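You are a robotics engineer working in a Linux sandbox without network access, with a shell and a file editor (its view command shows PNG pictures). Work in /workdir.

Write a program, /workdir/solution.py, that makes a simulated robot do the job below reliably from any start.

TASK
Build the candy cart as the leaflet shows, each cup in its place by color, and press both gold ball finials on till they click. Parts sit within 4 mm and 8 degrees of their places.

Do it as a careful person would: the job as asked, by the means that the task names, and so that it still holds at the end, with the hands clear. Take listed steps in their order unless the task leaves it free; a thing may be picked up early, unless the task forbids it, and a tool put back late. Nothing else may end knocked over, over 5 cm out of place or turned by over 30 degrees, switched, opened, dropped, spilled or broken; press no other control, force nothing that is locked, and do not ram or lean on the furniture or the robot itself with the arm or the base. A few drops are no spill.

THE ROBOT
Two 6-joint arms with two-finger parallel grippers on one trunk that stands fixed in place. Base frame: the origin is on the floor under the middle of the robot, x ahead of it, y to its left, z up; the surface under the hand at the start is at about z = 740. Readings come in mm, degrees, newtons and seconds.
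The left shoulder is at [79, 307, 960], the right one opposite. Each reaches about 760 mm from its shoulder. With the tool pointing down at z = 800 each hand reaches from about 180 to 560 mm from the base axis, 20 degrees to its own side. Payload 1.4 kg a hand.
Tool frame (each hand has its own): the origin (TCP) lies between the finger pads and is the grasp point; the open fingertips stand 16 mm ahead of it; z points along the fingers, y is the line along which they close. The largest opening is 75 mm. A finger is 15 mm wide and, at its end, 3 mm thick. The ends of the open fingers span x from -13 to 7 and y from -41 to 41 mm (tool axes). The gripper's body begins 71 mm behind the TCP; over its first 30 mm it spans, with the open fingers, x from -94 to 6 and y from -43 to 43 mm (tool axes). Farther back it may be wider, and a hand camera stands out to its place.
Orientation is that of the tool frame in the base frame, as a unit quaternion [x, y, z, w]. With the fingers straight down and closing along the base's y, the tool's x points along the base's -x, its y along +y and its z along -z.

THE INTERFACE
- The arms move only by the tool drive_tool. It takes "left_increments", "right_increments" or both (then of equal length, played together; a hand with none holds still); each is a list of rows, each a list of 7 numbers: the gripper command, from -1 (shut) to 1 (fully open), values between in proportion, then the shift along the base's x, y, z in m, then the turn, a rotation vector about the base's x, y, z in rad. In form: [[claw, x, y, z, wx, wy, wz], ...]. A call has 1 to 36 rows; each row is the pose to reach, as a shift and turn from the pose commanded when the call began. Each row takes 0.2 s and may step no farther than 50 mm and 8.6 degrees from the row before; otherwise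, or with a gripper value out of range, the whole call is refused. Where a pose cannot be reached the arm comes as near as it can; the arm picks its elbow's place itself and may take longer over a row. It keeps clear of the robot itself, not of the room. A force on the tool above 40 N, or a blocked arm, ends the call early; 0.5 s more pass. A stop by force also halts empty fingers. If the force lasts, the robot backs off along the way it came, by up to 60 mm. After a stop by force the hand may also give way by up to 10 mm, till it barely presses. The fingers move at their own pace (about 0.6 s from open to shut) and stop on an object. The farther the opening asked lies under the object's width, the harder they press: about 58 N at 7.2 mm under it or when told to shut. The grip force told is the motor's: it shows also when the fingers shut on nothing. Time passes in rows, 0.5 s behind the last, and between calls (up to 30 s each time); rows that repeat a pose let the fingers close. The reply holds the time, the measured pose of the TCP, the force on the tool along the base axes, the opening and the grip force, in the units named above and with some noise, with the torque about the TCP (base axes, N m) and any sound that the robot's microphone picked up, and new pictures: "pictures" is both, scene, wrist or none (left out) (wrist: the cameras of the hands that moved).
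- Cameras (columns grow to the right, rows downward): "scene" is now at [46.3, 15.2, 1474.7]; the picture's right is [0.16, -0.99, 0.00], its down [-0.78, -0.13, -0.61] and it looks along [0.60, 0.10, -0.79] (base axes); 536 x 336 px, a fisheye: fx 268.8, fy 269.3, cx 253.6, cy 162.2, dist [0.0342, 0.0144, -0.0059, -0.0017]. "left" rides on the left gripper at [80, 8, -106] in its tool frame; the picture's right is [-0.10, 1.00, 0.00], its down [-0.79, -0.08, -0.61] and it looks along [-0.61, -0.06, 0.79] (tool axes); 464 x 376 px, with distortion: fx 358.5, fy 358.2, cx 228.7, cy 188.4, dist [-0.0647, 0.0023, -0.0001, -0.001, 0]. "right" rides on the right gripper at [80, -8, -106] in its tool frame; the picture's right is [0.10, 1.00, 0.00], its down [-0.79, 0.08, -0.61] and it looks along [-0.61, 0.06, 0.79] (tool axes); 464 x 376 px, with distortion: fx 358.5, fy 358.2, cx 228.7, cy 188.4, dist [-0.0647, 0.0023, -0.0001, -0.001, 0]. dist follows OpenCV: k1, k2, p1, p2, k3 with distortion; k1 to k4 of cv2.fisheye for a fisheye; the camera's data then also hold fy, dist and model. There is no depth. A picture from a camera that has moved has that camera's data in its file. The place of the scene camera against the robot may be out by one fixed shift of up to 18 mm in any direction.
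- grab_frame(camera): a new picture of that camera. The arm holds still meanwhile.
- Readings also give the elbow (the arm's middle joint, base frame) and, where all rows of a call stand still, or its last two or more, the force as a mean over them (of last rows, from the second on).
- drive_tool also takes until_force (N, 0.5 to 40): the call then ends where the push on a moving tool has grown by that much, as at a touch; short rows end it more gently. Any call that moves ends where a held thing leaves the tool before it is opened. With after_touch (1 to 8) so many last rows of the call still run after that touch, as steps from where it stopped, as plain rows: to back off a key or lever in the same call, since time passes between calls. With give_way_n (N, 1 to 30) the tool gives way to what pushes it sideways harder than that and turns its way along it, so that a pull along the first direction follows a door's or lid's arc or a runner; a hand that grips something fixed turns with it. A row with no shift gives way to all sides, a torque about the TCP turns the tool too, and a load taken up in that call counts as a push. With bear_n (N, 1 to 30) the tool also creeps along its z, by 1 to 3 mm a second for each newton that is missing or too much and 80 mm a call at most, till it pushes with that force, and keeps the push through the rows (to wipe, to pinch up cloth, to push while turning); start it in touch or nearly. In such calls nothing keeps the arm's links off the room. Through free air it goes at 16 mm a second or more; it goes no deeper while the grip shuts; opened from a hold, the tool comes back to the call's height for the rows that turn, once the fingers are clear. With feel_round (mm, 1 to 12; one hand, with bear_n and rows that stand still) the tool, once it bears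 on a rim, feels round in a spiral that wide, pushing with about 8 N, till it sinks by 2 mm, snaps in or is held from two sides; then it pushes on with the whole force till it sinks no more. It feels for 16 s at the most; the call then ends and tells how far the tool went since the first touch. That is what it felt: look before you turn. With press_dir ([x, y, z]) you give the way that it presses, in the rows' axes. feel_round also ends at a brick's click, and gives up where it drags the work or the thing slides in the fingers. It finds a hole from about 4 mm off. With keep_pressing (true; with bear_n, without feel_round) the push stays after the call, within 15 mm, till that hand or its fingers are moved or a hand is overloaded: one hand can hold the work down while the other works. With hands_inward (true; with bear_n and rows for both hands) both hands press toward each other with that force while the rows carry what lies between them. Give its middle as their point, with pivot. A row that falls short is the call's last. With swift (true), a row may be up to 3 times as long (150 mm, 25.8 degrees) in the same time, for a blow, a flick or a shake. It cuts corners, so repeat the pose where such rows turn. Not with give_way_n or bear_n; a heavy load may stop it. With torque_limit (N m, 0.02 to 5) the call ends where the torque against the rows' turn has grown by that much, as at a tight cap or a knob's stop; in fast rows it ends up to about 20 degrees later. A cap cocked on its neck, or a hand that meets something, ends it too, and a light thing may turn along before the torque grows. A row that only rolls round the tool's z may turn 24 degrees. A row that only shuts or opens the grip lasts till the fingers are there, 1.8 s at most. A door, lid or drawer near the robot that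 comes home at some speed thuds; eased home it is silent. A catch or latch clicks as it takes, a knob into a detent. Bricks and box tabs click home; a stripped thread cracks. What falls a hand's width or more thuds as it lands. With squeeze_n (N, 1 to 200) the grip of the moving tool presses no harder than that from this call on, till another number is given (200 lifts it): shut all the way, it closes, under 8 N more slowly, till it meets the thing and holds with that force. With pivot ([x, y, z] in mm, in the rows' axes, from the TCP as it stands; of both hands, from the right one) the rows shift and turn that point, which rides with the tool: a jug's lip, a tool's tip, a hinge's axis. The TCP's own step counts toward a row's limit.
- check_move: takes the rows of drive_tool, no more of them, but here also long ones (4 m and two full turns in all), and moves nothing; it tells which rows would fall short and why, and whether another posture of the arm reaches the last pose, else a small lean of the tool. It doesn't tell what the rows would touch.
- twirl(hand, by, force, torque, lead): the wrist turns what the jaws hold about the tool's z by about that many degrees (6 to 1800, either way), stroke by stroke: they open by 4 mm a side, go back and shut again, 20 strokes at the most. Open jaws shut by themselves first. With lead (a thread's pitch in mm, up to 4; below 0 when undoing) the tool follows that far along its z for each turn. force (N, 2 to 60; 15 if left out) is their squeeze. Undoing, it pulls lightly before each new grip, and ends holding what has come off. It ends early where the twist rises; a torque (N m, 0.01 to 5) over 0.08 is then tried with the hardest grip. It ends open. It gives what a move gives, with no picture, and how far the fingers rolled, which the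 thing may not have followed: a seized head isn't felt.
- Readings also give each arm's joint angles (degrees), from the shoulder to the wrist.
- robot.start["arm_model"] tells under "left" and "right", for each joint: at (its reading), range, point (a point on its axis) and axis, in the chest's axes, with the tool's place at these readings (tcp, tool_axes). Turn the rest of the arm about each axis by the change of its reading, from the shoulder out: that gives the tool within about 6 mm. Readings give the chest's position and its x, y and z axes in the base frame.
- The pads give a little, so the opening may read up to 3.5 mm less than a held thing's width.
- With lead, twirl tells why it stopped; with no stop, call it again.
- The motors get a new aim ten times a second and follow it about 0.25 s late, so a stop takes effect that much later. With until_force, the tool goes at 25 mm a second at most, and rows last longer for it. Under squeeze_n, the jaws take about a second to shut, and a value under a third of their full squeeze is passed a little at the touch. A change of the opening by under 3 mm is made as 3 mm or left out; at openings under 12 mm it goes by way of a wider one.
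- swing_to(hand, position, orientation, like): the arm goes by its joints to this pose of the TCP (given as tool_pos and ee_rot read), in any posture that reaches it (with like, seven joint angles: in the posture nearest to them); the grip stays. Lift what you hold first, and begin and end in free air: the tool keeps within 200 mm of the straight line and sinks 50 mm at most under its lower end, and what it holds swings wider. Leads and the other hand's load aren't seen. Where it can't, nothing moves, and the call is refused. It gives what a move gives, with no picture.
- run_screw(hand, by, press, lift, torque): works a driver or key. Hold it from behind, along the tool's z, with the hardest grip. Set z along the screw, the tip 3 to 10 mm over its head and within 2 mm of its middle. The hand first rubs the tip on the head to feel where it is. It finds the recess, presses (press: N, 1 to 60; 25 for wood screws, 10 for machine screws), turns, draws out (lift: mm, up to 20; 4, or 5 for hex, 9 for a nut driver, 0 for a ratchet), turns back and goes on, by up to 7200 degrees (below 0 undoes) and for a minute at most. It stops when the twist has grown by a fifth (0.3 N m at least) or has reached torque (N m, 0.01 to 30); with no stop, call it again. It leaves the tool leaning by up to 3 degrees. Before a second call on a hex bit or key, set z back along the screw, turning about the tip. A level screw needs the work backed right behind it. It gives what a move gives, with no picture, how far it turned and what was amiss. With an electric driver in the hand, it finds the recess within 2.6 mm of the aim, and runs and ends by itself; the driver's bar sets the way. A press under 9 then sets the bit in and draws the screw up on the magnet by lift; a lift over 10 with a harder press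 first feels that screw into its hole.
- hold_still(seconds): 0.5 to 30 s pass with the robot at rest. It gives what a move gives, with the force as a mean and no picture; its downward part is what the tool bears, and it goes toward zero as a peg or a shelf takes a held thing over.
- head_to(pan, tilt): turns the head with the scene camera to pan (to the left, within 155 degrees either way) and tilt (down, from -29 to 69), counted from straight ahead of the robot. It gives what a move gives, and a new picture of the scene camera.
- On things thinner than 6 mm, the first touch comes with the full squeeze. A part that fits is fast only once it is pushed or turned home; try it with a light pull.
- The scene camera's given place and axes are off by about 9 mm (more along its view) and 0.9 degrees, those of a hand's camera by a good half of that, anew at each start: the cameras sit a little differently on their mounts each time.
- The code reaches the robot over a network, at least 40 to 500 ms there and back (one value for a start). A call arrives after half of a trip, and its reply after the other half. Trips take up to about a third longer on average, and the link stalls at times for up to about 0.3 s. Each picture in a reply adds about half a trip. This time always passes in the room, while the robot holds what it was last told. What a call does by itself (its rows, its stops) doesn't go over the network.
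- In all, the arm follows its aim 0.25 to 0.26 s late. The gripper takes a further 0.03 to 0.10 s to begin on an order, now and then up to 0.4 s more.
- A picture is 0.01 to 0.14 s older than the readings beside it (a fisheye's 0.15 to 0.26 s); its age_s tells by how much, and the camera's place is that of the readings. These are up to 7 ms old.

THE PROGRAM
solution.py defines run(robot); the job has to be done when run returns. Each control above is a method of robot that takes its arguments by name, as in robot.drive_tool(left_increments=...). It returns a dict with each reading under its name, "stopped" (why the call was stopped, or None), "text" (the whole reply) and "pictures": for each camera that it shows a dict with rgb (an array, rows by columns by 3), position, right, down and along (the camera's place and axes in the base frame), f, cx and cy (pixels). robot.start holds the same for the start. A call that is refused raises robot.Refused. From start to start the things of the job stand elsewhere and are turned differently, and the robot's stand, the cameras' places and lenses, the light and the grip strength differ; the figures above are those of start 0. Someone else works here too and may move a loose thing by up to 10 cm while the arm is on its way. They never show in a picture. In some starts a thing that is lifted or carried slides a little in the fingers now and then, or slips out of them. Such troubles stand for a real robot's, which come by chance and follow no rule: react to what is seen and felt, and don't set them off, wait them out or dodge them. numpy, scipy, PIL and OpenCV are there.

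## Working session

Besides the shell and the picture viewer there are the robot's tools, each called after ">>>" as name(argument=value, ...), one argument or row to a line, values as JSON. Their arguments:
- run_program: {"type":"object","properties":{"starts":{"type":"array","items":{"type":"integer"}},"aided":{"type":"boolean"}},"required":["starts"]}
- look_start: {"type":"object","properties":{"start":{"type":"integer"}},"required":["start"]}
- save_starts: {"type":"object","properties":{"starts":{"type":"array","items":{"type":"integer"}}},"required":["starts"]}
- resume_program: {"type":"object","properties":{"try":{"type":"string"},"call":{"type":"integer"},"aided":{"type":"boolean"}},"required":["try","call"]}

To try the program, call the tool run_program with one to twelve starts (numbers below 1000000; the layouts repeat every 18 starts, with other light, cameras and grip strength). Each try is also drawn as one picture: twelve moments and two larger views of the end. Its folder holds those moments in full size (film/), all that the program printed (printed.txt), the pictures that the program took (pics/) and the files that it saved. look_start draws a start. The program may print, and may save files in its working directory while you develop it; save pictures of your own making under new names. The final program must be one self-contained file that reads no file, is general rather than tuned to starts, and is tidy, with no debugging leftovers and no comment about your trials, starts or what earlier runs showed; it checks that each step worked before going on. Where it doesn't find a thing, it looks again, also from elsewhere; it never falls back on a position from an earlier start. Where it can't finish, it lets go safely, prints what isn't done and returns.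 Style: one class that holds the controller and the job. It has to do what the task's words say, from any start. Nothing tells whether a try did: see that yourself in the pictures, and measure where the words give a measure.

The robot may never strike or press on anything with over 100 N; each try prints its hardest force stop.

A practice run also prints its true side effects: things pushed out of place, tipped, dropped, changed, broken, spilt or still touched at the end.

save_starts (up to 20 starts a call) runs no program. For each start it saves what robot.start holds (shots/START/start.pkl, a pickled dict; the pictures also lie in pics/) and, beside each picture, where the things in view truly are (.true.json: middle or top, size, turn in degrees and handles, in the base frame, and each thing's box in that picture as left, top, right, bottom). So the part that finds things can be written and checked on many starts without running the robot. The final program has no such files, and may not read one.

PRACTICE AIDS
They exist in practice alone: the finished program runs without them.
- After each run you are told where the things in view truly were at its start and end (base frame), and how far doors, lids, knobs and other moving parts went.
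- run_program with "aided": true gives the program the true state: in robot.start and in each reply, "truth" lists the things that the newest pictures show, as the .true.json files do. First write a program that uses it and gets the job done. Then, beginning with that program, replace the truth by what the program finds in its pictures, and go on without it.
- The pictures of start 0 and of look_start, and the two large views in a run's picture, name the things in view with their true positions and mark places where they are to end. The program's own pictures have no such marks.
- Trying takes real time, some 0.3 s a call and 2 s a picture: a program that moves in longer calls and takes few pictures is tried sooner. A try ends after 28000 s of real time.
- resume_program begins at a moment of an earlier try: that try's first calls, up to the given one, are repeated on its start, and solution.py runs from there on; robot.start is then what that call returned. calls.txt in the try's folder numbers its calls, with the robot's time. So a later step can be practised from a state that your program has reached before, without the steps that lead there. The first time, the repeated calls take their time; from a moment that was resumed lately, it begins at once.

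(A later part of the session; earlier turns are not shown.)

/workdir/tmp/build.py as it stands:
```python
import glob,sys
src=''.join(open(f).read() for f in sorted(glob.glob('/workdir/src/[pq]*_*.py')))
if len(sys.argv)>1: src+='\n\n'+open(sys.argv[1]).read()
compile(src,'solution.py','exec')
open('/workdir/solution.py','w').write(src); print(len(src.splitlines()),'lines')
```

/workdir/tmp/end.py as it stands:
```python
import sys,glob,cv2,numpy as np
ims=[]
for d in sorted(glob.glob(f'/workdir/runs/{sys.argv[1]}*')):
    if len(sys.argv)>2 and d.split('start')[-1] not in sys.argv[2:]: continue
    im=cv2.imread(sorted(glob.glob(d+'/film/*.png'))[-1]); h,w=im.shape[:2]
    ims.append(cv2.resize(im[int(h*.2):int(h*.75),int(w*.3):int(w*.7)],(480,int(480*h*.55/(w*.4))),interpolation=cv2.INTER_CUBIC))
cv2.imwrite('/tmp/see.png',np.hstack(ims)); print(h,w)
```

>>> run_program(
  starts=[118,119,120,121,122,123],
)

```text
start 118: the program ran to its end; ended at 1090 s after 603 calls; force stops 0; side effects: none; picture: runs/048_start118/film.png
truly, at the start (base frame, mm): plywood cart deck middle [518.0, 128.0, 784.0], turned -178.0 degrees; pink cart wheel middle [345.0, 407.0, 791.0], turned -90.0 degrees; gold axle pin middle [316.0, 0.0, 754.0], turned 72.0 degrees; white scalloped rail middle [405.0, 355.0, 765.0], turned -90.0 degrees; white cart upright middle [530.0, 400.0, 817.0], turned -90.0 degrees; pink cart wheel middle [345.0, 303.0, 791.0], turned -90.0 degrees; white scalloped rail middle [465.0, 355.0, 765.0], turned -90.0 degrees; white cart upright middle [530.0, 310.0, 817.0], turned -90.0 degrees; teal candy cup middle [410.0, -222.0, 757.0], turned -99.0 degrees; orange candy cup middle [540.0, -411.0, 757.0], turned -89.0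 degrees; purple candy cup middle [413.0, -112.0, 757.0], turned -115.0 degrees; striped canopy middle [621.0, -252.0, 759.0], turned 11.0 degrees; candy chalkboard middle [335.0, -187.0, 784.0], turned -90.0 degrees; cart handle middle [325.0, 120.0, 761.0], turned 0.0 degrees; gold ball finial middle [426.0, -327.0, 751.0], turned -119.0 degrees; gold ball finial middle [434.0, -397.0, 751.0], turned 176.0 degrees
truly, at the end (base frame, mm): plywood cart deck middle [464.0, 74.0, 784.0], turned -152.0 degrees; pink cart wheel middle [390.0, 99.0, 786.0], turned -152.0 degrees; gold axle pin middle [383.0, 113.0, 794.0], turned 55.0 degrees; white scalloped rail middle [425.0, 97.0, 812.0], turned -152.0 degrees; white cart upright middle [527.0, 109.0, 864.0], turned -61.0 degrees; pink cart wheel middle [445.0, -1.0, 786.0], turned -151.0 degrees; white scalloped rail middle [463.0, 29.0, 812.0], turned -152.0 degrees; white cart upright middle [360.0, 18.0, 864.0], turned -61.0 degrees; teal candy cup middle [491.0, 90.0, 817.0], turned -127.0 degrees; orange candy cup middle [443.0, 63.0, 817.0], turned -35.0 degrees; purple candy cup middle [397.0, 39.0, 817.0], turned -136.0 degrees; striped canopy middle [444.0, 63.0, 920.0], turned 29.0 degrees; candy chalkboard middle [444.0, 64.0, 965.0], turned -151.0 degrees; cart handle middle [567.0, 130.0, 818.0], turned 28.0 degrees; gold ball finial middle [360.0, 18.0, 935.0], turned -75.0 degrees; gold ball finial middle [527.0, 109.0, 935.0], turned -50.0 degrees
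The cart is built.

start 119: the program ran to its end; ended at 1134 s after 620 calls; force stops 0; side effects: none; picture: runs/048_start119/film.png
truly, at the start (base frame, mm): plywood cart deck middle [461.0, 125.0, 784.0], turned 88.0 degrees; pink cart wheel middle [345.0, 407.0, 791.0], turned -90.0 degrees; gold axle pin middle [373.0, -303.0, 754.0], turned 91.0 degrees; white scalloped rail middle [405.0, 355.0, 765.0], turned -90.0 degrees; white cart upright middle [530.0, 400.0, 817.0], turned -90.0 degrees; pink cart wheel middle [345.0, 303.0, 791.0], turned -90.0 degrees; gold axle pin middle [404.0, -382.0, 754.0], turned -86.0 degrees; white scalloped rail middle [465.0, 355.0, 765.0], turned -90.0 degrees; white cart upright middle [530.0, 310.0, 817.0], turned -90.0 degrees; teal candy cup middle [500.0, -264.0, 757.0], turned 90.0 degrees; orange candy cup middle [418.0, -331.0, 757.0], turned -177.0 degrees; purple candy cup middle [387.0, -99.0, 757.0], turned -46.0 degrees; striped canopy middle [604.0, -258.0, 759.0], turned 83.0 degrees; candy chalkboard middle [335.0, -187.0, 784.0], turned -90.0 degrees; cart handle middle [325.0, 120.0, 761.0], turned 0.0 degrees; gold ball finial middle [391.0, -208.0, 751.0], turned 168.0 degrees
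truly, at the end (base frame, mm): plywood cart deck middle [384.0, 16.0, 784.0], turned 16.0 degrees; pink cart wheel middle [420.0, 85.0, 786.0], turned 16.0 degrees; gold axle pin middle [415.0, 100.0, 794.0], turned -58.0 degrees; white scalloped rail middle [417.0, -15.0, 812.0], turned -164.0 degrees; white cart upright middle [498.0, 48.0, 864.0], turned 106.0 degrees; pink cart wheel middle [450.0, -25.0, 786.0], turned -164.0 degrees; white scalloped rail middle [396.0, 60.0, 812.0], turned -164.0 degrees; white cart upright middle [315.0, -4.0, 864.0], turned -74.0 degrees; teal candy cup middle [354.0, 7.0, 817.0], turned 130.0 degrees; orange candy cup middle [406.0, 22.0, 817.0], turned -176.0 degrees; purple candy cup middle [457.0, 36.0, 817.0], turned -16.0 degrees; striped canopy middle [406.0, 22.0, 920.0], turned -165.0 degrees; candy chalkboard middle [407.0, 22.0, 965.0], turned -164.0 degrees; cart handle middle [270.0, -16.0, 818.0], turned 16.0 degrees; gold ball finial middle [497.0, 48.0, 935.0], turned 139.0 degrees; gold ball finial middle [315.0, -4.0, 935.0], turned -70.0 degrees
The cart is built.

start 120: the program ran to its end; ended at 989 s after 581 calls; force stops 0; side effects: none; picture: runs/048_start120/film.png
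truly, at the start (base frame, mm): plywood cart deck middle [538.0, -17.0, 784.0], turned 69.0 degrees; pink cart wheel middle [395.0, 307.0, 791.0], turned -90.0 degrees; gold axle pin middle [445.0, -233.0, 754.0], turned 140.0 degrees; white scalloped rail middle [455.0, 255.0, 765.0], turned -90.0 degrees; white cart upright middle [580.0, 300.0, 817.0], turned -90.0 degrees; pink cart wheel middle [395.0, 203.0, 791.0], turned -90.0 degrees; gold axle pin middle [330.0, -339.0, 754.0], turned -137.0 degrees; white scalloped rail middle [515.0, 255.0, 765.0], turned -90.0 degrees; white cart upright middle [580.0, 210.0, 817.0], turned -90.0 degrees; teal candy cup middle [453.0, -341.0, 757.0], turned 77.0 degrees; orange candy cup middle [516.0, -475.0, 757.0], turned -173.0 degrees; purple candy cup middle [371.0, -136.0, 757.0], turned -112.0 degrees; striped canopy middle [615.0, -337.0, 759.0], turned -89.0 degrees; candy chalkboard middle [385.0, -287.0, 784.0], turned -90.0 degrees; cart handle middle [375.0, 20.0, 761.0], turned 0.0 degrees; gold ball finial middle [394.0, -359.0, 751.0], turned 34.0 degrees
truly, at the end (base frame, mm): plywood cart deck middle [527.0, -42.0, 784.0], turned 164.0 degrees; pink cart wheel middle [460.0, -83.0, 786.0], turned -16.0 degrees; white scalloped rail middle [516.0, 1.0, 812.0], turned -16.0 degrees; white cart upright middle [414.0, -10.0, 864.0], turned -106.0 degrees; pink cart wheel middle [492.0, 27.0, 786.0], turned -16.0 degrees; white scalloped rail middle [494.0, -74.0, 812.0], turned -16.0 degrees; white cart upright middle [596.0, -62.0, 864.0], turned -106.0 degrees; teal candy cup middle [557.0, -51.0, 817.0], turned 118.0 degrees; orange candy cup middle [505.0, -36.0, 817.0], turned -146.0 degrees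; purple candy cup middle [454.0, -21.0, 817.0], turned 155.0 degrees; striped canopy middle [504.0, -36.0, 920.0], turned -16.0 degrees; candy chalkboard middle [505.0, -36.0, 965.0], turned 164.0 degrees; cart handle middle [640.0, -75.0, 818.0], turned -16.0 degrees; gold ball finial middle [596.0, -62.0, 935.0], turned 32.0 degrees; gold ball finial middle [414.0, -10.0, 935.0], turned 82.0 degrees; white balloon collar middle [430.0, 645.0, 749.0], turned -90.0 degrees
The cart is built.

start 121: the program ran to its end; ended at 1421 s after 624 calls; force stops 0; side effects: none; picture: runs/048_start121/film.png
truly, at the start (base frame, mm): plywood cart deck middle [455.0, 129.0, 784.0], turned -2.0 degrees; pink cart wheel middle [295.0, 407.0, 791.0], turned -90.0 degrees; gold axle pin middle [249.0, -288.0, 754.0], turned 105.0 degrees; white scalloped rail middle [355.0, 355.0, 765.0], turned -90.0 degrees; white cart upright middle [480.0, 400.0, 817.0], turned -90.0 degrees; pink cart wheel middle [295.0, 303.0, 791.0], turned -90.0 degrees; gold axle pin middle [538.0, -7.0, 754.0], turned 117.0 degrees; white scalloped rail middle [415.0, 355.0, 765.0], turned -90.0 degrees; white cart upright middle [480.0, 310.0, 817.0], turned -90.0 degrees; teal candy cup middle [348.0, -242.0, 757.0], turned 60.0 degrees; orange candy cup middle [310.0, -327.0, 757.0], turned 157.0 degrees; purple candy cup middle [469.0, -29.0, 757.0], turned 77.0 degrees; striped canopy middle [518.0, -316.0, 759.0], turned 85.0 degrees; candy chalkboard middle [285.0, -187.0, 784.0], turned -90.0 degrees; cart handle middle [275.0, 120.0, 761.0], turned 0.0 degrees; gold ball finial middle [346.0, -159.0, 751.0], turned -98.0 degrees
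truly, at the end (base frame, mm): plywood cart deck middle [449.0, 128.0, 784.0], turned -165.0 degrees; pink cart wheel middle [412.0, 59.0, 786.0], turned -165.0 degrees; white scalloped rail middle [416.0, 160.0, 812.0], turned -165.0 degrees; white cart upright middle [334.0, 98.0, 864.0], turned 105.0 degrees; pink cart wheel middle [383.0, 170.0, 786.0], turned 14.0 degrees; gold axle pin middle [379.0, 185.0, 794.0], turned 43.0 degrees; white scalloped rail middle [436.0, 84.0, 812.0], turned -165.0 degrees; white cart upright middle [518.0, 146.0, 864.0], turned -76.0 degrees; teal candy cup middle [479.0, 135.0, 817.0], turned 31.0 degrees; orange candy cup middle [427.0, 121.0, 817.0], turned 140.0 degrees; purple candy cup middle [373.0, 109.0, 817.0], turned 96.0 degrees; striped canopy middle [426.0, 122.0, 920.0], turned -165.0 degrees; candy chalkboard middle [426.0, 122.0, 965.0], turned 15.0 degrees; cart handle middle [563.0, 158.0, 818.0], turned 15.0 degrees; gold ball finial middle [518.0, 146.0, 935.0], turned -53.0 degrees; gold ball finial middle [334.0, 98.0, 935.0], turned 167.0 degrees
the canopy isn't where it was
The cart is built.

start 122: the program ran to its end; ended at 1211 s after 681 calls; force stops 0; side effects: none; picture: runs/048_start122/film.png
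truly, at the start (base frame, mm): plywood cart deck middle [459.0, -8.0, 784.0], turned -28.0 degrees; pink cart wheel middle [295.0, 307.0, 791.0], turned -90.0 degrees; gold axle pin middle [261.0, -67.0, 754.0], turned -44.0 degrees; white scalloped rail middle [355.0, 255.0, 765.0], turned -90.0 degrees; white cart upright middle [480.0, 300.0, 817.0], turned -90.0 degrees; pink cart wheel middle [295.0, 203.0, 791.0], turned -90.0 degrees; gold axle pin middle [324.0, -198.0, 746.0], turned 92.0 degrees; white scalloped rail middle [415.0, 255.0, 765.0], turned -90.0 degrees; white cart upright middle [480.0, 210.0, 817.0], turned -90.0 degrees; teal candy cup middle [448.0, -279.0, 757.0], turned -89.0 degrees; orange candy cup middle [379.0, -482.0, 757.0], turned -7.0 degrees; purple candy cup middle [430.0, -192.0, 757.0], turned 21.0 degrees; striped canopy middle [573.0, -428.0, 759.0], turned 157.0 degrees; candy chalkboard middle [285.0, -287.0, 784.0], turned -90.0 degrees; cart handle middle [275.0, 20.0, 761.0], turned 0.0 degrees; gold ball finial middle [319.0, -293.0, 751.0], turned 147.0 degrees
truly, at the end (base frame, mm): plywood cart deck middle [377.0, -23.0, 784.0], turned -76.0 degrees; pink cart wheel middle [446.0, -61.0, 786.0], turned -76.0 degrees; white scalloped rail middle [345.0, -55.0, 812.0], turned -76.0 degrees; white cart upright middle [361.0, 47.0, 864.0], turned 14.0 degrees; pink cart wheel middle [335.0, -88.0, 786.0], turned -76.0 degrees; gold axle pin middle [320.0, -92.0, 794.0], turned 119.0 degrees; white scalloped rail middle [421.0, -36.0, 812.0], turned -76.0 degrees; white cart upright middle [406.0, -138.0, 864.0], turned -166.0 degrees; teal candy cup middle [371.0, 8.0, 817.0], turned -43.0 degrees; orange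 candy cup middle [383.0, -45.0, 817.0], turned 113.0 degrees; purple candy cup middle [395.0, -97.0, 817.0], turned 171.0 degrees; striped canopy middle [383.0, -45.0, 920.0], turned -76.0 degrees; candy chalkboard middle [383.0, -45.0, 965.0], turned -76.0 degrees; cart handle middle [350.0, 91.0, 818.0], turned 104.0 degrees; gold ball finial middle [406.0, -138.0, 935.0], turned 56.0 degrees; gold ball finial middle [360.0, 47.0, 935.0], turned -29.0 degrees
The cart is built.

start 123: the program ran to its end; ended at 1487 s after 701 calls; force stops 0; side effects: none; picture: runs/048_start123/film.png
truly, at the start (base frame, mm): plywood cart deck middle [550.0, 145.0, 784.0], turned 86.0 degrees; pink cart wheel middle [395.0, 457.0, 791.0], turned -90.0 degrees; gold axle pin middle [427.0, 160.0, 754.0], turned 104.0 degrees; white scalloped rail middle [455.0, 405.0, 765.0], turned -90.0 degrees; white cart upright middle [580.0, 450.0, 817.0], turned -90.0 degrees; pink cart wheel middle [395.0, 353.0, 791.0], turned -90.0 degrees; gold axle pin middle [414.0, 28.0, 754.0], turned -23.0 degrees; white scalloped rail middle [515.0, 405.0, 765.0], turned -90.0 degrees; white cart upright middle [580.0, 360.0, 817.0], turned -90.0 degrees; teal candy cup middle [500.0, -210.0, 757.0], turned -106.0 degrees; orange candy cup middle [517.0, -311.0, 757.0], turned 18.0 degrees; purple candy cup middle [469.0, -106.0, 757.0], turned -141.0 degrees; striped canopy middle [654.0, -199.0, 759.0], turned -78.0 degrees; candy chalkboard middle [385.0, -137.0, 784.0], turned -90.0 degrees; cart handle middle [375.0, 170.0, 761.0], turned 0.0 degrees; gold ball finial middle [354.0, -187.0, 751.0], turned -169.0 degrees
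truly, at the end (base frame, mm): plywood cart deck middle [547.0, 45.0, 784.0], turned 151.0 degrees; pink cart wheel middle [472.0, 21.0, 786.0], turned 151.0 degrees; white scalloped rail middle [546.0, 90.0, 812.0], turned 151.0 degrees; white cart upright middle [610.0, 10.0, 864.0], turned -119.0 degrees; pink cart wheel middle [528.0, 121.0, 786.0], turned -29.0 degrees; gold axle pin middle [537.0, 134.0, 794.0], turned -175.0 degrees; white scalloped rail middle [508.0, 22.0, 812.0], turned 151.0 degrees; white cart upright middle [444.0, 103.0, 864.0], turned -119.0 degrees; teal candy cup middle [575.0, 30.0, 817.0], turned -142.0 degrees; orange candy cup middle [527.0, 57.0, 817.0], turned 45.0 degrees; purple candy cup middle [481.0, 83.0, 817.0], turned -123.0 degrees; striped canopy middle [526.0, 56.0, 920.0], turned -30.0 degrees; candy chalkboard middle [526.0, 56.0, 965.0], turned -30.0 degrees; cart handle middle [649.0, -13.0, 818.0], turned -29.0 degrees; gold ball finial middle [444.0, 103.0, 935.0], turned 179.0 degrees; gold ball finial middle [610.0, 10.0, 935.0], turned 27.0 degrees
the purple isn't where it was
The cart is built.
```

```bash
cd /workdir/tmp; python3 rep.py 048 | cut -c1-200 | grep -v " at \|find deck 2 False"; python3 end.py 048 2>&1 | tail -1; ls ../runs/048_start123; cat rep.py | head -30
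```

```text
048_start118 dec>No whe whe2 pin pin2 han tea ora pur rai rai upr2 upr can2 click bal click bal2 boa2  real 1757 cpu 208
048_start119 dec>No whe whe pin2 pin>st pin3 han tea ora pur rai rai2 upr upr can3 click bal click bal boa  real 1747 cpu 227
048_start120 dec>No whe2 whe pin pin2 han tea ora pur rai2 rai2 upr upr2 can click bal click bal boa  real 1579 cpu 184
048_start121 
   [30] find canopy 12 True [ 518.9 -330.3 757.3] -> [ 517.2 -305.1 757.3] [ 0. -0. 1.]
   [30] find pin 2 12 False [ 0. 0. 5000.] -> [ 0. 0. 5000.] [0. 0. 1.]
   [60] site (array([430., 120.]), -165) 23s
   dec>No whe whe pin pin2 han tea ora pur rai rai3 upr upr2 
   [454] TROUBLE the canopy isn't where it was
   [468] find canopy 4 True [ 520.6 -316. 757.3] -> [ 577.1 -305.5 757.3] [-0. 0. 1.]
   can2 click bal click bal boa  real 2034 cpu 258
048_start122 
   [30] find pin 2 12 False [ 0. 0. 5000.] -> [ 0. 0. 5000.] [0. 0. 1.]
   [60] site (array([390., -40.]), -75) 68s
   dec>No whe whe2 pin>No pin pin2 
   han tea ora 
   pur rai rai3 upr upr can click bal click bal boa3  real 1913 cpu 346
048_start123 dec>No whe2 whe pin2 pin han tea ora 
   [269] TROUBLE the purple isn't where it was
   [283] find purple 4 True [ 470.2 -106.5 740. ] -> [551.2 -96.4 740. ] [-0. -0. 1.]
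   pur2 rai2 rai2 upr upr3 can click bal click bal boa  real 2186 cpu 223
400 640
calls.txt
ck0.pkl
ck121.pkl
ck158.pkl
ck187.pkl
ck210.pkl
ck240.pkl
ck265.pkl
ck269.pkl
ck325.pkl
ck361.pkl
ck402.pkl
ck433.pkl
ck50.pkl
ck502.pkl
ck558.pkl
ck605.pkl
ck654.pkl
ck690.pkl
ck701.pkl
ck89.pkl
dbg.txt
film
film.png
moves.pkl
pic102.pkl
pic104.pkl
pic106.pkl
pic11.pkl
pic110.pkl
pic112.pkl
pic114.pkl
pic116.pkl
pic117.pkl
pic121.pkl
pic124.pkl
pic126.pkl
pic13.pkl
pic130.pkl
pic133.pkl
pic135.pkl
pic146.pkl
pic15.pkl
pic154.pkl
pic158.pkl
pic161.pkl
pic164.pkl
pic169.pkl
pic172.pkl
pic174.pkl
pic183.pkl
pic187.pkl
pic19.pkl
pic190.pkl
pic192.pkl
pic198.pkl
pic200.pkl
pic202.pkl
pic206.pkl
pic21.pkl
pic210.pkl
pic214.pkl
pic216.pkl
pic221.pkl
pic223.pkl
pic225.pkl
pic228.pkl
pic23.pkl
pic236.pkl
pic240.pkl
pic243.pkl
pic245.pkl
pic25.pkl
pic252.pkl
pic254.pkl
pic256.pkl
pic261.pkl
pic265.pkl
pic269.pkl
pic27.pkl
pic272.pkl
pic273.pkl
pic276.pkl
pic278.pkl
pic280.pkl
pic286.pkl
pic288.pkl
pic289.pkl
pic29.pkl
pic294.pkl
pic296.pkl
pic298.pkl
pic303.pkl
pic310.pkl
pic315.pkl
pic321.pkl
pic325.pkl
pic329.pkl
pic33.pkl
pic331.pkl
pic336.pkl
pic338.pkl
pic340.pkl
pic345.pkl
pic349.pkl
pic357.pkl
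pic361.pkl
pic364.pkl
pic369.pkl
pic37.pkl
pic373.pkl
pic375.pkl
pic377.pkl
pic388.pkl
pic398.pkl
pic4.pkl
pic402.pkl
pic405.pkl
pic408.pkl
pic413.pkl
pic415.pkl
pic417.pkl
pic424.pkl
pic429.pkl
pic43.pkl
pic433.pkl
pic436.pkl
pic439.pkl
pic448.pkl
pic45.pkl
pic450.pkl
pic452.pkl
pic457.pkl
pic467.pkl
pic472.pkl
pic481.pkl
pic482.pkl
pic484.pkl
pic485.pkl
pic488.pkl
pic489.pkl
pic491.pkl
pic492.pkl
pic494.pkl
pic495.pkl
pic496.pkl
pic497.pkl
pic50.pkl
pic501.pkl
pic502.pkl
pic506.pkl
pic510.pkl
pic519.pkl
pic521.pkl
pic524.pkl
pic525.pkl
pic527.pkl
pic528.pkl
pic53.pkl
pic534.pkl
pic535.pkl
pic544.pkl
pic545.pkl
pic547.pkl
pic548.pkl
pic55.pkl
pic550.pkl
pic551.pkl
pic552.pkl
pic553.pkl
pic557.pkl
pic558.pkl
pic562.pkl
pic569.pkl
pic575.pkl
pic577.pkl
pic579.pkl
pic587.pkl
pic594.pkl
pic60.pkl
pic605.pkl
pic608.pkl
pic611.pkl
pic619.pkl
pic62.pkl
pic621.pkl
pic623.pkl
pic631.pkl
pic64.pkl
pic641.pkl
pic654.pkl
pic658.pkl
pic66.pkl
pic660.pkl
pic665.pkl
pic667.pkl
pic669.pkl
pic676.pkl
pic686.pkl
pic69.pkl
pic690.pkl
pic693.pkl
pic697.pkl
pic7.pkl
pic75.pkl
pic77.pkl
pic79.pkl
pic81.pkl
pic84.pkl
pic85.pkl
pic89.pkl
pic9.pkl
pic92.pkl
pic95.pkl
pics
post102.pkl
post104.pkl
post106.pkl
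post110.pkl
post112.pkl
post114.pkl
post116.pkl
post117.pkl
post121.pkl
post124.pkl
post126.pkl
post130.pkl
post133.pkl
post135.pkl
post146.pkl
post154.pkl
post158.pkl
post161.pkl
post164.pkl
post169.pkl
post172.pkl
post174.pkl
post183.pkl
post187.pkl
post190.pkl
post192.pkl
post198.pkl
post200.pkl
post202.pkl
post206.pkl
post210.pkl
post214.pkl
post216.pkl
post221.pkl
post223.pkl
post225.pkl
post228.pkl
post236.pkl
post240.pkl
post243.pkl
post245.pkl
post252.pkl
post254.pkl
post256.pkl
post261.pkl
post265.pkl
post269.pkl
post272.pkl
post286.pkl
post288.pkl
post294.pkl
post296.pkl
post298.pkl
post303.pkl
post310.pkl
post315.pkl
post321.pkl
post325.pkl
post329.pkl
post33.pkl
post331.pkl
post336.pkl
post338.pkl
post340.pkl
post345.pkl
post349.pkl
post357.pkl
post361.pkl
post364.pkl
post369.pkl
post37.pkl
post373.pkl
post375.pkl
post377.pkl
post388.pkl
post398.pkl
post402.pkl
post405.pkl
post408.pkl
post413.pkl
post415.pkl
post417.pkl
post424.pkl
post429.pkl
post43.pkl
post433.pkl
post436.pkl
post439.pkl
post448.pkl
post45.pkl
post450.pkl
post452.pkl
post457.pkl
post467.pkl
post472.pkl
post481.pkl
post482.pkl
post484.pkl
post485.pkl
post488.pkl
post489.pkl
post491.pkl
post492.pkl
post494.pkl
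post495.pkl
post496.pkl
post497.pkl
post50.pkl
post501.pkl
post502.pkl
post506.pkl
post510.pkl
post519.pkl
post521.pkl
post524.pkl
post525.pkl
post527.pkl
post528.pkl
post53.pkl
post534.pkl
post535.pkl
post544.pkl
post545.pkl
post547.pkl
post548.pkl
post55.pkl
post550.pkl
post551.pkl
post552.pkl
post553.pkl
post557.pkl
post558.pkl
post562.pkl
post569.pkl
post575.pkl
post577.pkl
post579.pkl
post587.pkl
post594.pkl
post60.pkl
post605.pkl
post608.pkl
post611.pkl
post619.pkl
post62.pkl
post621.pkl
post623.pkl
post631.pkl
post64.pkl
post641.pkl
post654.pkl
post658.pkl
post66.pkl
post660.pkl
post665.pkl
post667.pkl
post669.pkl
post676.pkl
post686.pkl
post69.pkl
post690.pkl
post693.pkl
post697.pkl
post75.pkl
post77.pkl
post79.pkl
post81.pkl
post84.pkl
post85.pkl
post89.pkl
post92.pkl
post95.pkl
pre102.pkl
pre104.pkl
pre106.pkl
pre11.pkl
pre110.pkl
pre112.pkl
pre114.pkl
pre116.pkl
pre117.pkl
pre121.pkl
pre124.pkl
pre126.pkl
pre13.pkl
pre130.pkl
pre133.pkl
pre135.pkl
pre146.pkl
pre15.pkl
pre154.pkl
pre158.pkl
pre161.pkl
pre164.pkl
pre169.pkl
pre172.pkl
pre174.pkl
pre183.pkl
pre187.pkl
pre19.pkl
pre190.pkl
pre192.pkl
pre198.pkl
pre200.pkl
pre202.pkl
pre206.pkl
pre21.pkl
pre210.pkl
pre214.pkl
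pre216.pkl
pre221.pkl
pre223.pkl
pre225.pkl
pre228.pkl
pre23.pkl
pre236.pkl
pre240.pkl
pre243.pkl
pre245.pkl
pre25.pkl
pre252.pkl
pre254.pkl
pre256.pkl
pre261.pkl
pre265.pkl
pre269.pkl
pre27.pkl
pre272.pkl
pre273.pkl
pre276.pkl
pre278.pkl
pre280.pkl
pre286.pkl
pre288.pkl
pre289.pkl
pre29.pkl
pre294.pkl
pre296.pkl
pre298.pkl
pre303.pkl
pre310.pkl
pre315.pkl
pre321.pkl
pre325.pkl
pre329.pkl
pre33.pkl
pre331.pkl
pre336.pkl
pre338.pkl
pre340.pkl
pre345.pkl
pre349.pkl
pre357.pkl
pre361.pkl
pre364.pkl
pre369.pkl
pre37.pkl
pre373.pkl
pre375.pkl
pre377.pkl
pre388.pkl
pre398.pkl
pre4.pkl
pre402.pkl
pre405.pkl
pre408.pkl
pre413.pkl
pre415.pkl
pre417.pkl
pre424.pkl
pre429.pkl
pre43.pkl
pre433.pkl
pre436.pkl
pre439.pkl
pre448.pkl
pre45.pkl
pre450.pkl
pre452.pkl
pre457.pkl
pre467.pkl
pre472.pkl
pre481.pkl
pre482.pkl
pre484.pkl
pre485.pkl
pre488.pkl
pre489.pkl
pre491.pkl
pre492.pkl
pre494.pkl
pre495.pkl
pre496.pkl
pre497.pkl
pre50.pkl
pre501.pkl
pre502.pkl
pre506.pkl
pre510.pkl
pre519.pkl
pre521.pkl
pre524.pkl
pre525.pkl
pre527.pkl
pre528.pkl
pre53.pkl
pre534.pkl
pre535.pkl
pre544.pkl
pre545.pkl
pre547.pkl
pre548.pkl
pre55.pkl
pre550.pkl
pre551.pkl
pre552.pkl
pre553.pkl
pre557.pkl
pre558.pkl
pre562.pkl
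pre569.pkl
pre575.pkl
pre577.pkl
pre579.pkl
pre587.pkl
pre594.pkl
pre60.pkl
pre605.pkl
pre608.pkl
pre611.pkl
pre619.pkl
pre62.pkl
pre621.pkl
pre623.pkl
pre631.pkl
pre64.pkl
pre641.pkl
pre654.pkl
pre658.pkl
pre66.pkl
pre660.pkl
pre665.pkl
pre667.pkl
pre669.pkl
pre676.pkl
pre686.pkl
pre69.pkl
pre690.pkl
pre693.pkl
pre697.pkl
pre7.pkl
pre75.pkl
pre77.pkl
pre79.pkl
pre81.pkl
pre84.pkl
pre85.pkl
pre89.pkl
pre9.pkl
pre92.pkl
pre95.pkl
printed.txt
solution.py
import sys,glob,re
for d in sorted(glob.glob(f'/workdir/runs/{sys.argv[1]}*')):
    if len(sys.argv)>2 and d.split('start')[-1] not in sys.argv[2:]: continue
    try: L=open(d+'/dbg.txt').read().splitlines()
    except: continue
    out=[]; seen={}
    for l in L:
        if '** put' in l:
            m=re.search(r'put (\w+) ?\d? (\w) (\w+) x(\d+) \[(.*)\]',l); v=[float(x) for x in m[5].split()]
            out.append(f"{m[1][:3]}{'' if m[3] in('deck','canopy') else '>'+m[3][:2]}{m[4] if m[4] not in '01' else ''}"+(f"({' '.join(m[5].split())})" if (max(map(abs,v[:3]))>2 or v[3]>4) and m[3]!='None' else ''))
        elif '!!' in l:
            l=re.sub(r'\s+',' ',l).replace('!! ','').replace('; the commanded pose is now the measured one','').replace(' {} []','')
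            if ('click' in l or 'snap' in l) and 'None' in l: out.append('click'); continue
            key=re.sub(r'\d+','',l); seen[key]=seen.get(key,0)+1
            if seen[key]<=2: out.append('\n   '+l[:170]+'\n  ')
        elif '** real' in l: out.append(l.split('**')[1])
    print(d.split('/')[-1],re.sub(r'\n\s+\n','\n',' '.join(out)))
```

View /tmp/see.png

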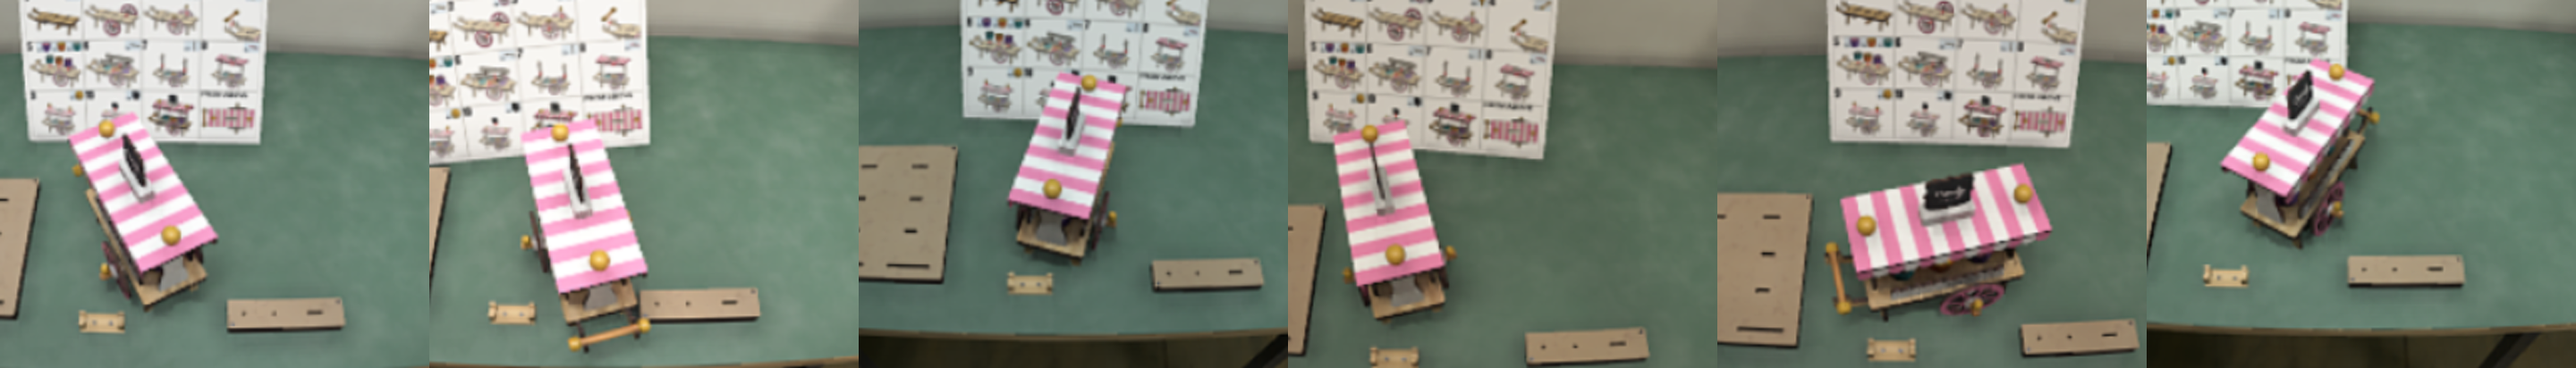

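```bash
cd /workdir/tmp; df -h /workdir | tail -1; python3 build.py; cat > tidy.py <<'E'
import ast,re,collections
src=open('/workdir/solution.py').read(); t=ast.parse(src)
words=collections.Counter(re.findall(r'\w+',src))
defs=[n.name for n in ast.walk(t) if isinstance(n,(ast.FunctionDef,ast.ClassDef))]
tops=[x.id for n in t.body if isinstance(n,ast.Assign) for tg in n.targets for x in ast.walk(tg) if isinstance(x,ast.Name)]
imps=[(a.asname or a.name) for n in t.body if isinstance(n,(ast.Import,ast.ImportFrom)) for a in n.names]
print('unused',[d for d in defs+tops+imps if words[d]<2])
for f in ast.walk(t):
    if isinstance(f,ast.FunctionDef):
        st={n.id for n in ast.walk(f) if isinstance(n,ast.Name) and isinstance(n.ctx,ast.Store)}|{a.arg for a in f.args.args}
        ld={n.id for n in ast.walk(f) if isinstance(n,ast.Name) and isinstance(n.ctx,ast.Load)}
        if st-ld-{'_','self'}: print('local',f.name,st-ld-{'_','self'})
attrs=collections.Counter(n.attr for n in ast.walk(t) if isinstance(n,ast.Attribute) and isinstance(n.ctx,ast.Load))
sets={n.attr for n in ast.walk(t) if isinstance(n,ast.Attribute) and isinstance(n.ctx,ast.Store)}|{k.arg for n in ast.walk(t) if isinstance(n,ast.Call) and getattr(n.func,'id','')=='SimpleNamespace' for k in n.keywords}
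print('attrs never read',[a for a in sets if not attrs[a]])
print('classes',[n.name for n in ast.walk(t) if isinstance(n,ast.ClassDef)])
print('long',[(i+1,len(l)) for i,l in enumerate(src.splitlines()) if len(l)>145])
print('io',re.findall(r'open\(|pickle|imread|\.load\(\S*|truth|sleep',src)[:12])
print('comments',[l.strip()[:90] for l in src.splitlines() if '#' in l and '-----' not in l])
E
python3 tidy.py; head -c 600 ../solution.py
```

```text
/dev/vda        252G   24G   58G  30% /
2272 lines
unused ['__init__']
attrs never read ['edges', 'part']
classes ['CartBuilder']
long [(1009, 152), (1609, 148), (1683, 151)]
io ['.load(hand)', '.load(hand):']
comments ['# A face is (outlines, colour): the first outline runs anticlockwise, the others are holes', "# A body is (mesh, frame), with the frame given in the camera's axes.", 'cup.mesh.patches[-1] = cup.mesh.patches[-2]  # the candy has no sharp edge against the wal', 'cup.mesh.colours[1:33] *= 2  # the wall stands out from what lies in the shade of the hand']
import collections
import contextlib
import copy
import functools
import itertools
from types import SimpleNamespace

import cv2
import numpy as np
from scipy.linalg import block_diag
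from scipy.ndimage import distance_transform_edt
from scipy.sparse import coo_matrix
from scipy.sparse.csgraph import connected_components, dijkstra
from scipy.spatial import ConvexHull
from scipy.spatial.transform import Rotation

# ---------------------------------------------------------------- rigid motions (mm, degrees)

X, Y, Z = np.eye(3)
norm, inv = np.linalg.norm, np.linalg.inv


def unit(v):
    v = np.
```

```bash
cd /workdir/tmp; python3 build.py; python3 tidy.py 2>&1 | head -30; wc -l ../solution.py; head -30 ../solution.py; grep -n "def visible_edges" -A45 ../src/p3_vision.py
```

```text
2272 lines
unused ['__init__']
attrs never read ['part', 'edges']
classes ['CartBuilder']
long [(1009, 152), (1609, 148), (1683, 151)]
io ['.load(hand)', '.load(hand):']
comments ['# A face is (outlines, colour): the first outline runs anticlockwise, the others are holes', "# A body is (mesh, frame), with the frame given in the camera's axes.", 'cup.mesh.patches[-1] = cup.mesh.patches[-2]  # the candy has no sharp edge against the wal', 'cup.mesh.colours[1:33] *= 2  # the wall stands out from what lies in the shade of the hand']
2272 ../solution.py
import collections
import contextlib
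import copy
import functools
import itertools
from types import SimpleNamespace

import cv2
import numpy as np
from scipy.linalg import block_diag
from scipy.ndimage import distance_transform_edt
from scipy.sparse import coo_matrix
from scipy.sparse.csgraph import connected_components, dijkstra
from scipy.spatial import ConvexHull
from scipy.spatial.transform import Rotation

# ---------------------------------------------------------------- rigid motions (mm, degrees)

X, Y, Z = np.eye(3)
norm, inv = np.linalg.norm, np.linalg.inv


def unit(v):
    v = np.asarray(v, float)
    return v / np.maximum(norm(v, axis=-1, keepdims=True), 1e-12)


def skew(v):
    return np.array([[0, -v[2], v[1]], [v[2], 0, -v[0]], [-v[1], v[0], 0.0]])

80:def visible_edges(view, bodies, drawn, spacing):
81-    """Points along the edges that the drawing shows, with their normals and the step in colour expected there."""
82-    found = []
83-    for (mesh, frame), first in zip(bodies, drawn.firsts):
84-        points = carry(frame, mesh.points)
85-        front = ((mesh.normals @ frame[:3, :3].T) * carry(frame, mesh.anchors)).sum(1) < 0
86-        one, two = front[mesh.sides.T]
87-        edges = np.flatnonzero(np.where(mesh.smooth, one != two, one | two) & (points[mesh.ends, 2] > 8).all(1))
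88-        a, b = points[mesh.ends[edges].T]
89-        runs = project(view, b) - project(view, a)
90-        lengths = np.minimum(norm(runs, axis=1), 900) + 1e-6
91-        marks = np.arange(spacing / 2, lengths.sum(), spacing)
92-        k = np.searchsorted(np.cumsum(lengths), marks)
93-        part = 1 - (np.cumsum(lengths)[k] - marks) / lengths[k]
94-        spots = a[k] + part[:, None] * (b - a)[k]
95-        normals = unit(runs[k, ::-1] * [1, -1])
96-        beside = np.round(project(view, spots) + np.array([-1.7, 1.7])[:, None, None] * normals).astype(int)
97-        u, v = np.clip(beside, 0, view.size - 1).transpose(2, 0, 1)
98-        faces = drawn.face[v, u]
99-        patches, own = drawn.patches[faces], mesh.patches[mesh.sides[edges[k]].T] + first
100-        mine = (patches == own[0]) | (patches == own[1])
101-        keep = (view.valid[v, u] & (drawn.near[v, u] * (spots[:, 2] - np.where(mine, 12, 3)) < 1)).all(0)
102-        keep &= (patches[0] != patches[1]) & mine.any(0)
103-        colours = drawn.colours[faces]
104-        step = tinted(colours[1] - colours[0]) / (colours.mean((0, 2))[:, None] + 20)
105-        found.append([value[keep] for value in (spots, normals, step, edges[k], part)])
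106-    spots, normals, step, edges, part = map(np.concatenate, zip(*found))
107-    return SimpleNamespace(spots=spots, normals=normals, step=step, edges=edges, part=part)
108-
109-
110-def edge_strength(view, edges, pixels):
111-    """How well the picture shows each edge at its row of pixels (0 to 1), and the size of the gradient there."""
112-    gx, gy = pick(view.slopes[0], pixels), pick(view.slopes[1], pixels)
113-    nx, ny = edges.normals.T[:, :, None, None]
114-    across, along = tinted(gx * nx + gy * ny), tinted(gy * nx - gx * ny)
115-    size = np.sqrt((across ** 2).sum(2)) + 1e-6
116-    contrast = size / pick(view.level, pixels)[..., 0]
117-    agreement = (across * unit(edges.step)[:, None]).sum(2) / size
118-    doubt = 0.1 + 0.6 * np.exp(-(edges.step ** 2).sum(1) / 0.25)[:, None]
119-    straight = size ** 2 / (size ** 2 + 2 * (along ** 2).sum(2))
120-    return contrast ** 2 / (contrast ** 2 + 0.006) * straight * (doubt + (1 - doubt) * np.clip(agreement + 0.3, 0, 1)), size
121-
122-
123-def edge_peaks(view, edges, reach):
124-    """The three likeliest places of each edge along its normal: offsets in pixels, and strengths."""
125-    offsets = np.arange(-reach - 1, reach + 2.0)
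```

```bash
cd /workdir; awk 'length>145 {print FILENAME": "FNR": "$0}' src/*.py; cat tmp/build.py; cat tmp/ed.py
```

```text
src/q1_belief.py: 17: RAKES = np.array([turn(Z, yaw) @ turn(Y, -tilt) @ DOWN @ shift(z=-15) for yaw, tilts in ((0, (15, 30, 45)), (180, (-15, 0, 15, 30))) for tilt in tilts])
src/q4_plan.py: 115:         good = np.minimum(clearance(*self.outline(giver, postures, 75), scene), clearance(carry_all(offers @ inv(hold), shape.hull), 0, scene)) > 25
src/q4_plan.py: 189:         sites = np.array([here] + [shift(x, y) @ turn(Z, yaw) for x in range(270, 560, 20) for y in range(-140, 200, 20) for yaw in range(0, 360, 15)])
import glob,sys
src=''.join(open(f).read() for f in sorted(glob.glob('/workdir/src/[pq]*_*.py')))
if len(sys.argv)>1: src+='\n\n'+open(sys.argv[1]).read()
compile(src,'solution.py','exec')
open('/workdir/solution.py','w').write(src); print(len(src.splitlines()),'lines')
def sub(f,a,b):
    f='/workdir/'+f; s=open(f).read(); assert s.count(a)==1,(f,a,s.count(a)); open(f,'w').write(s.replace(a,b))
def between(f,a,b,new):
    f='/workdir/'+f; s=open(f).read(); i=s.index(a); j=s.index(b,i) if b else len(s); open(f,'w').write(s[:i]+new+s[j:])
```

```bash
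cd /workdir; wc -c src/*.py; grep -n "\.edges\b\|\.part\b" src/*.py tmp/x_dev.py | head; cat src/q7_run.py
```

```text
  3183 src/p1_math.py
  3872 src/p2_mesh.py
 22920 src/p3_vision.py
 17296 src/p4_kit.py
  8656 src/p5_arm.py
  6843 src/q1_belief.py
  5738 src/q2_move.py
 15865 src/q3_look.py
 19870 src/q4_plan.py
 14088 src/q5_hand.py
 12998 src/q6_job.py
    49 src/q7_run.py
131378 total


def run(robot):
    CartBuilder(robot).build()
```

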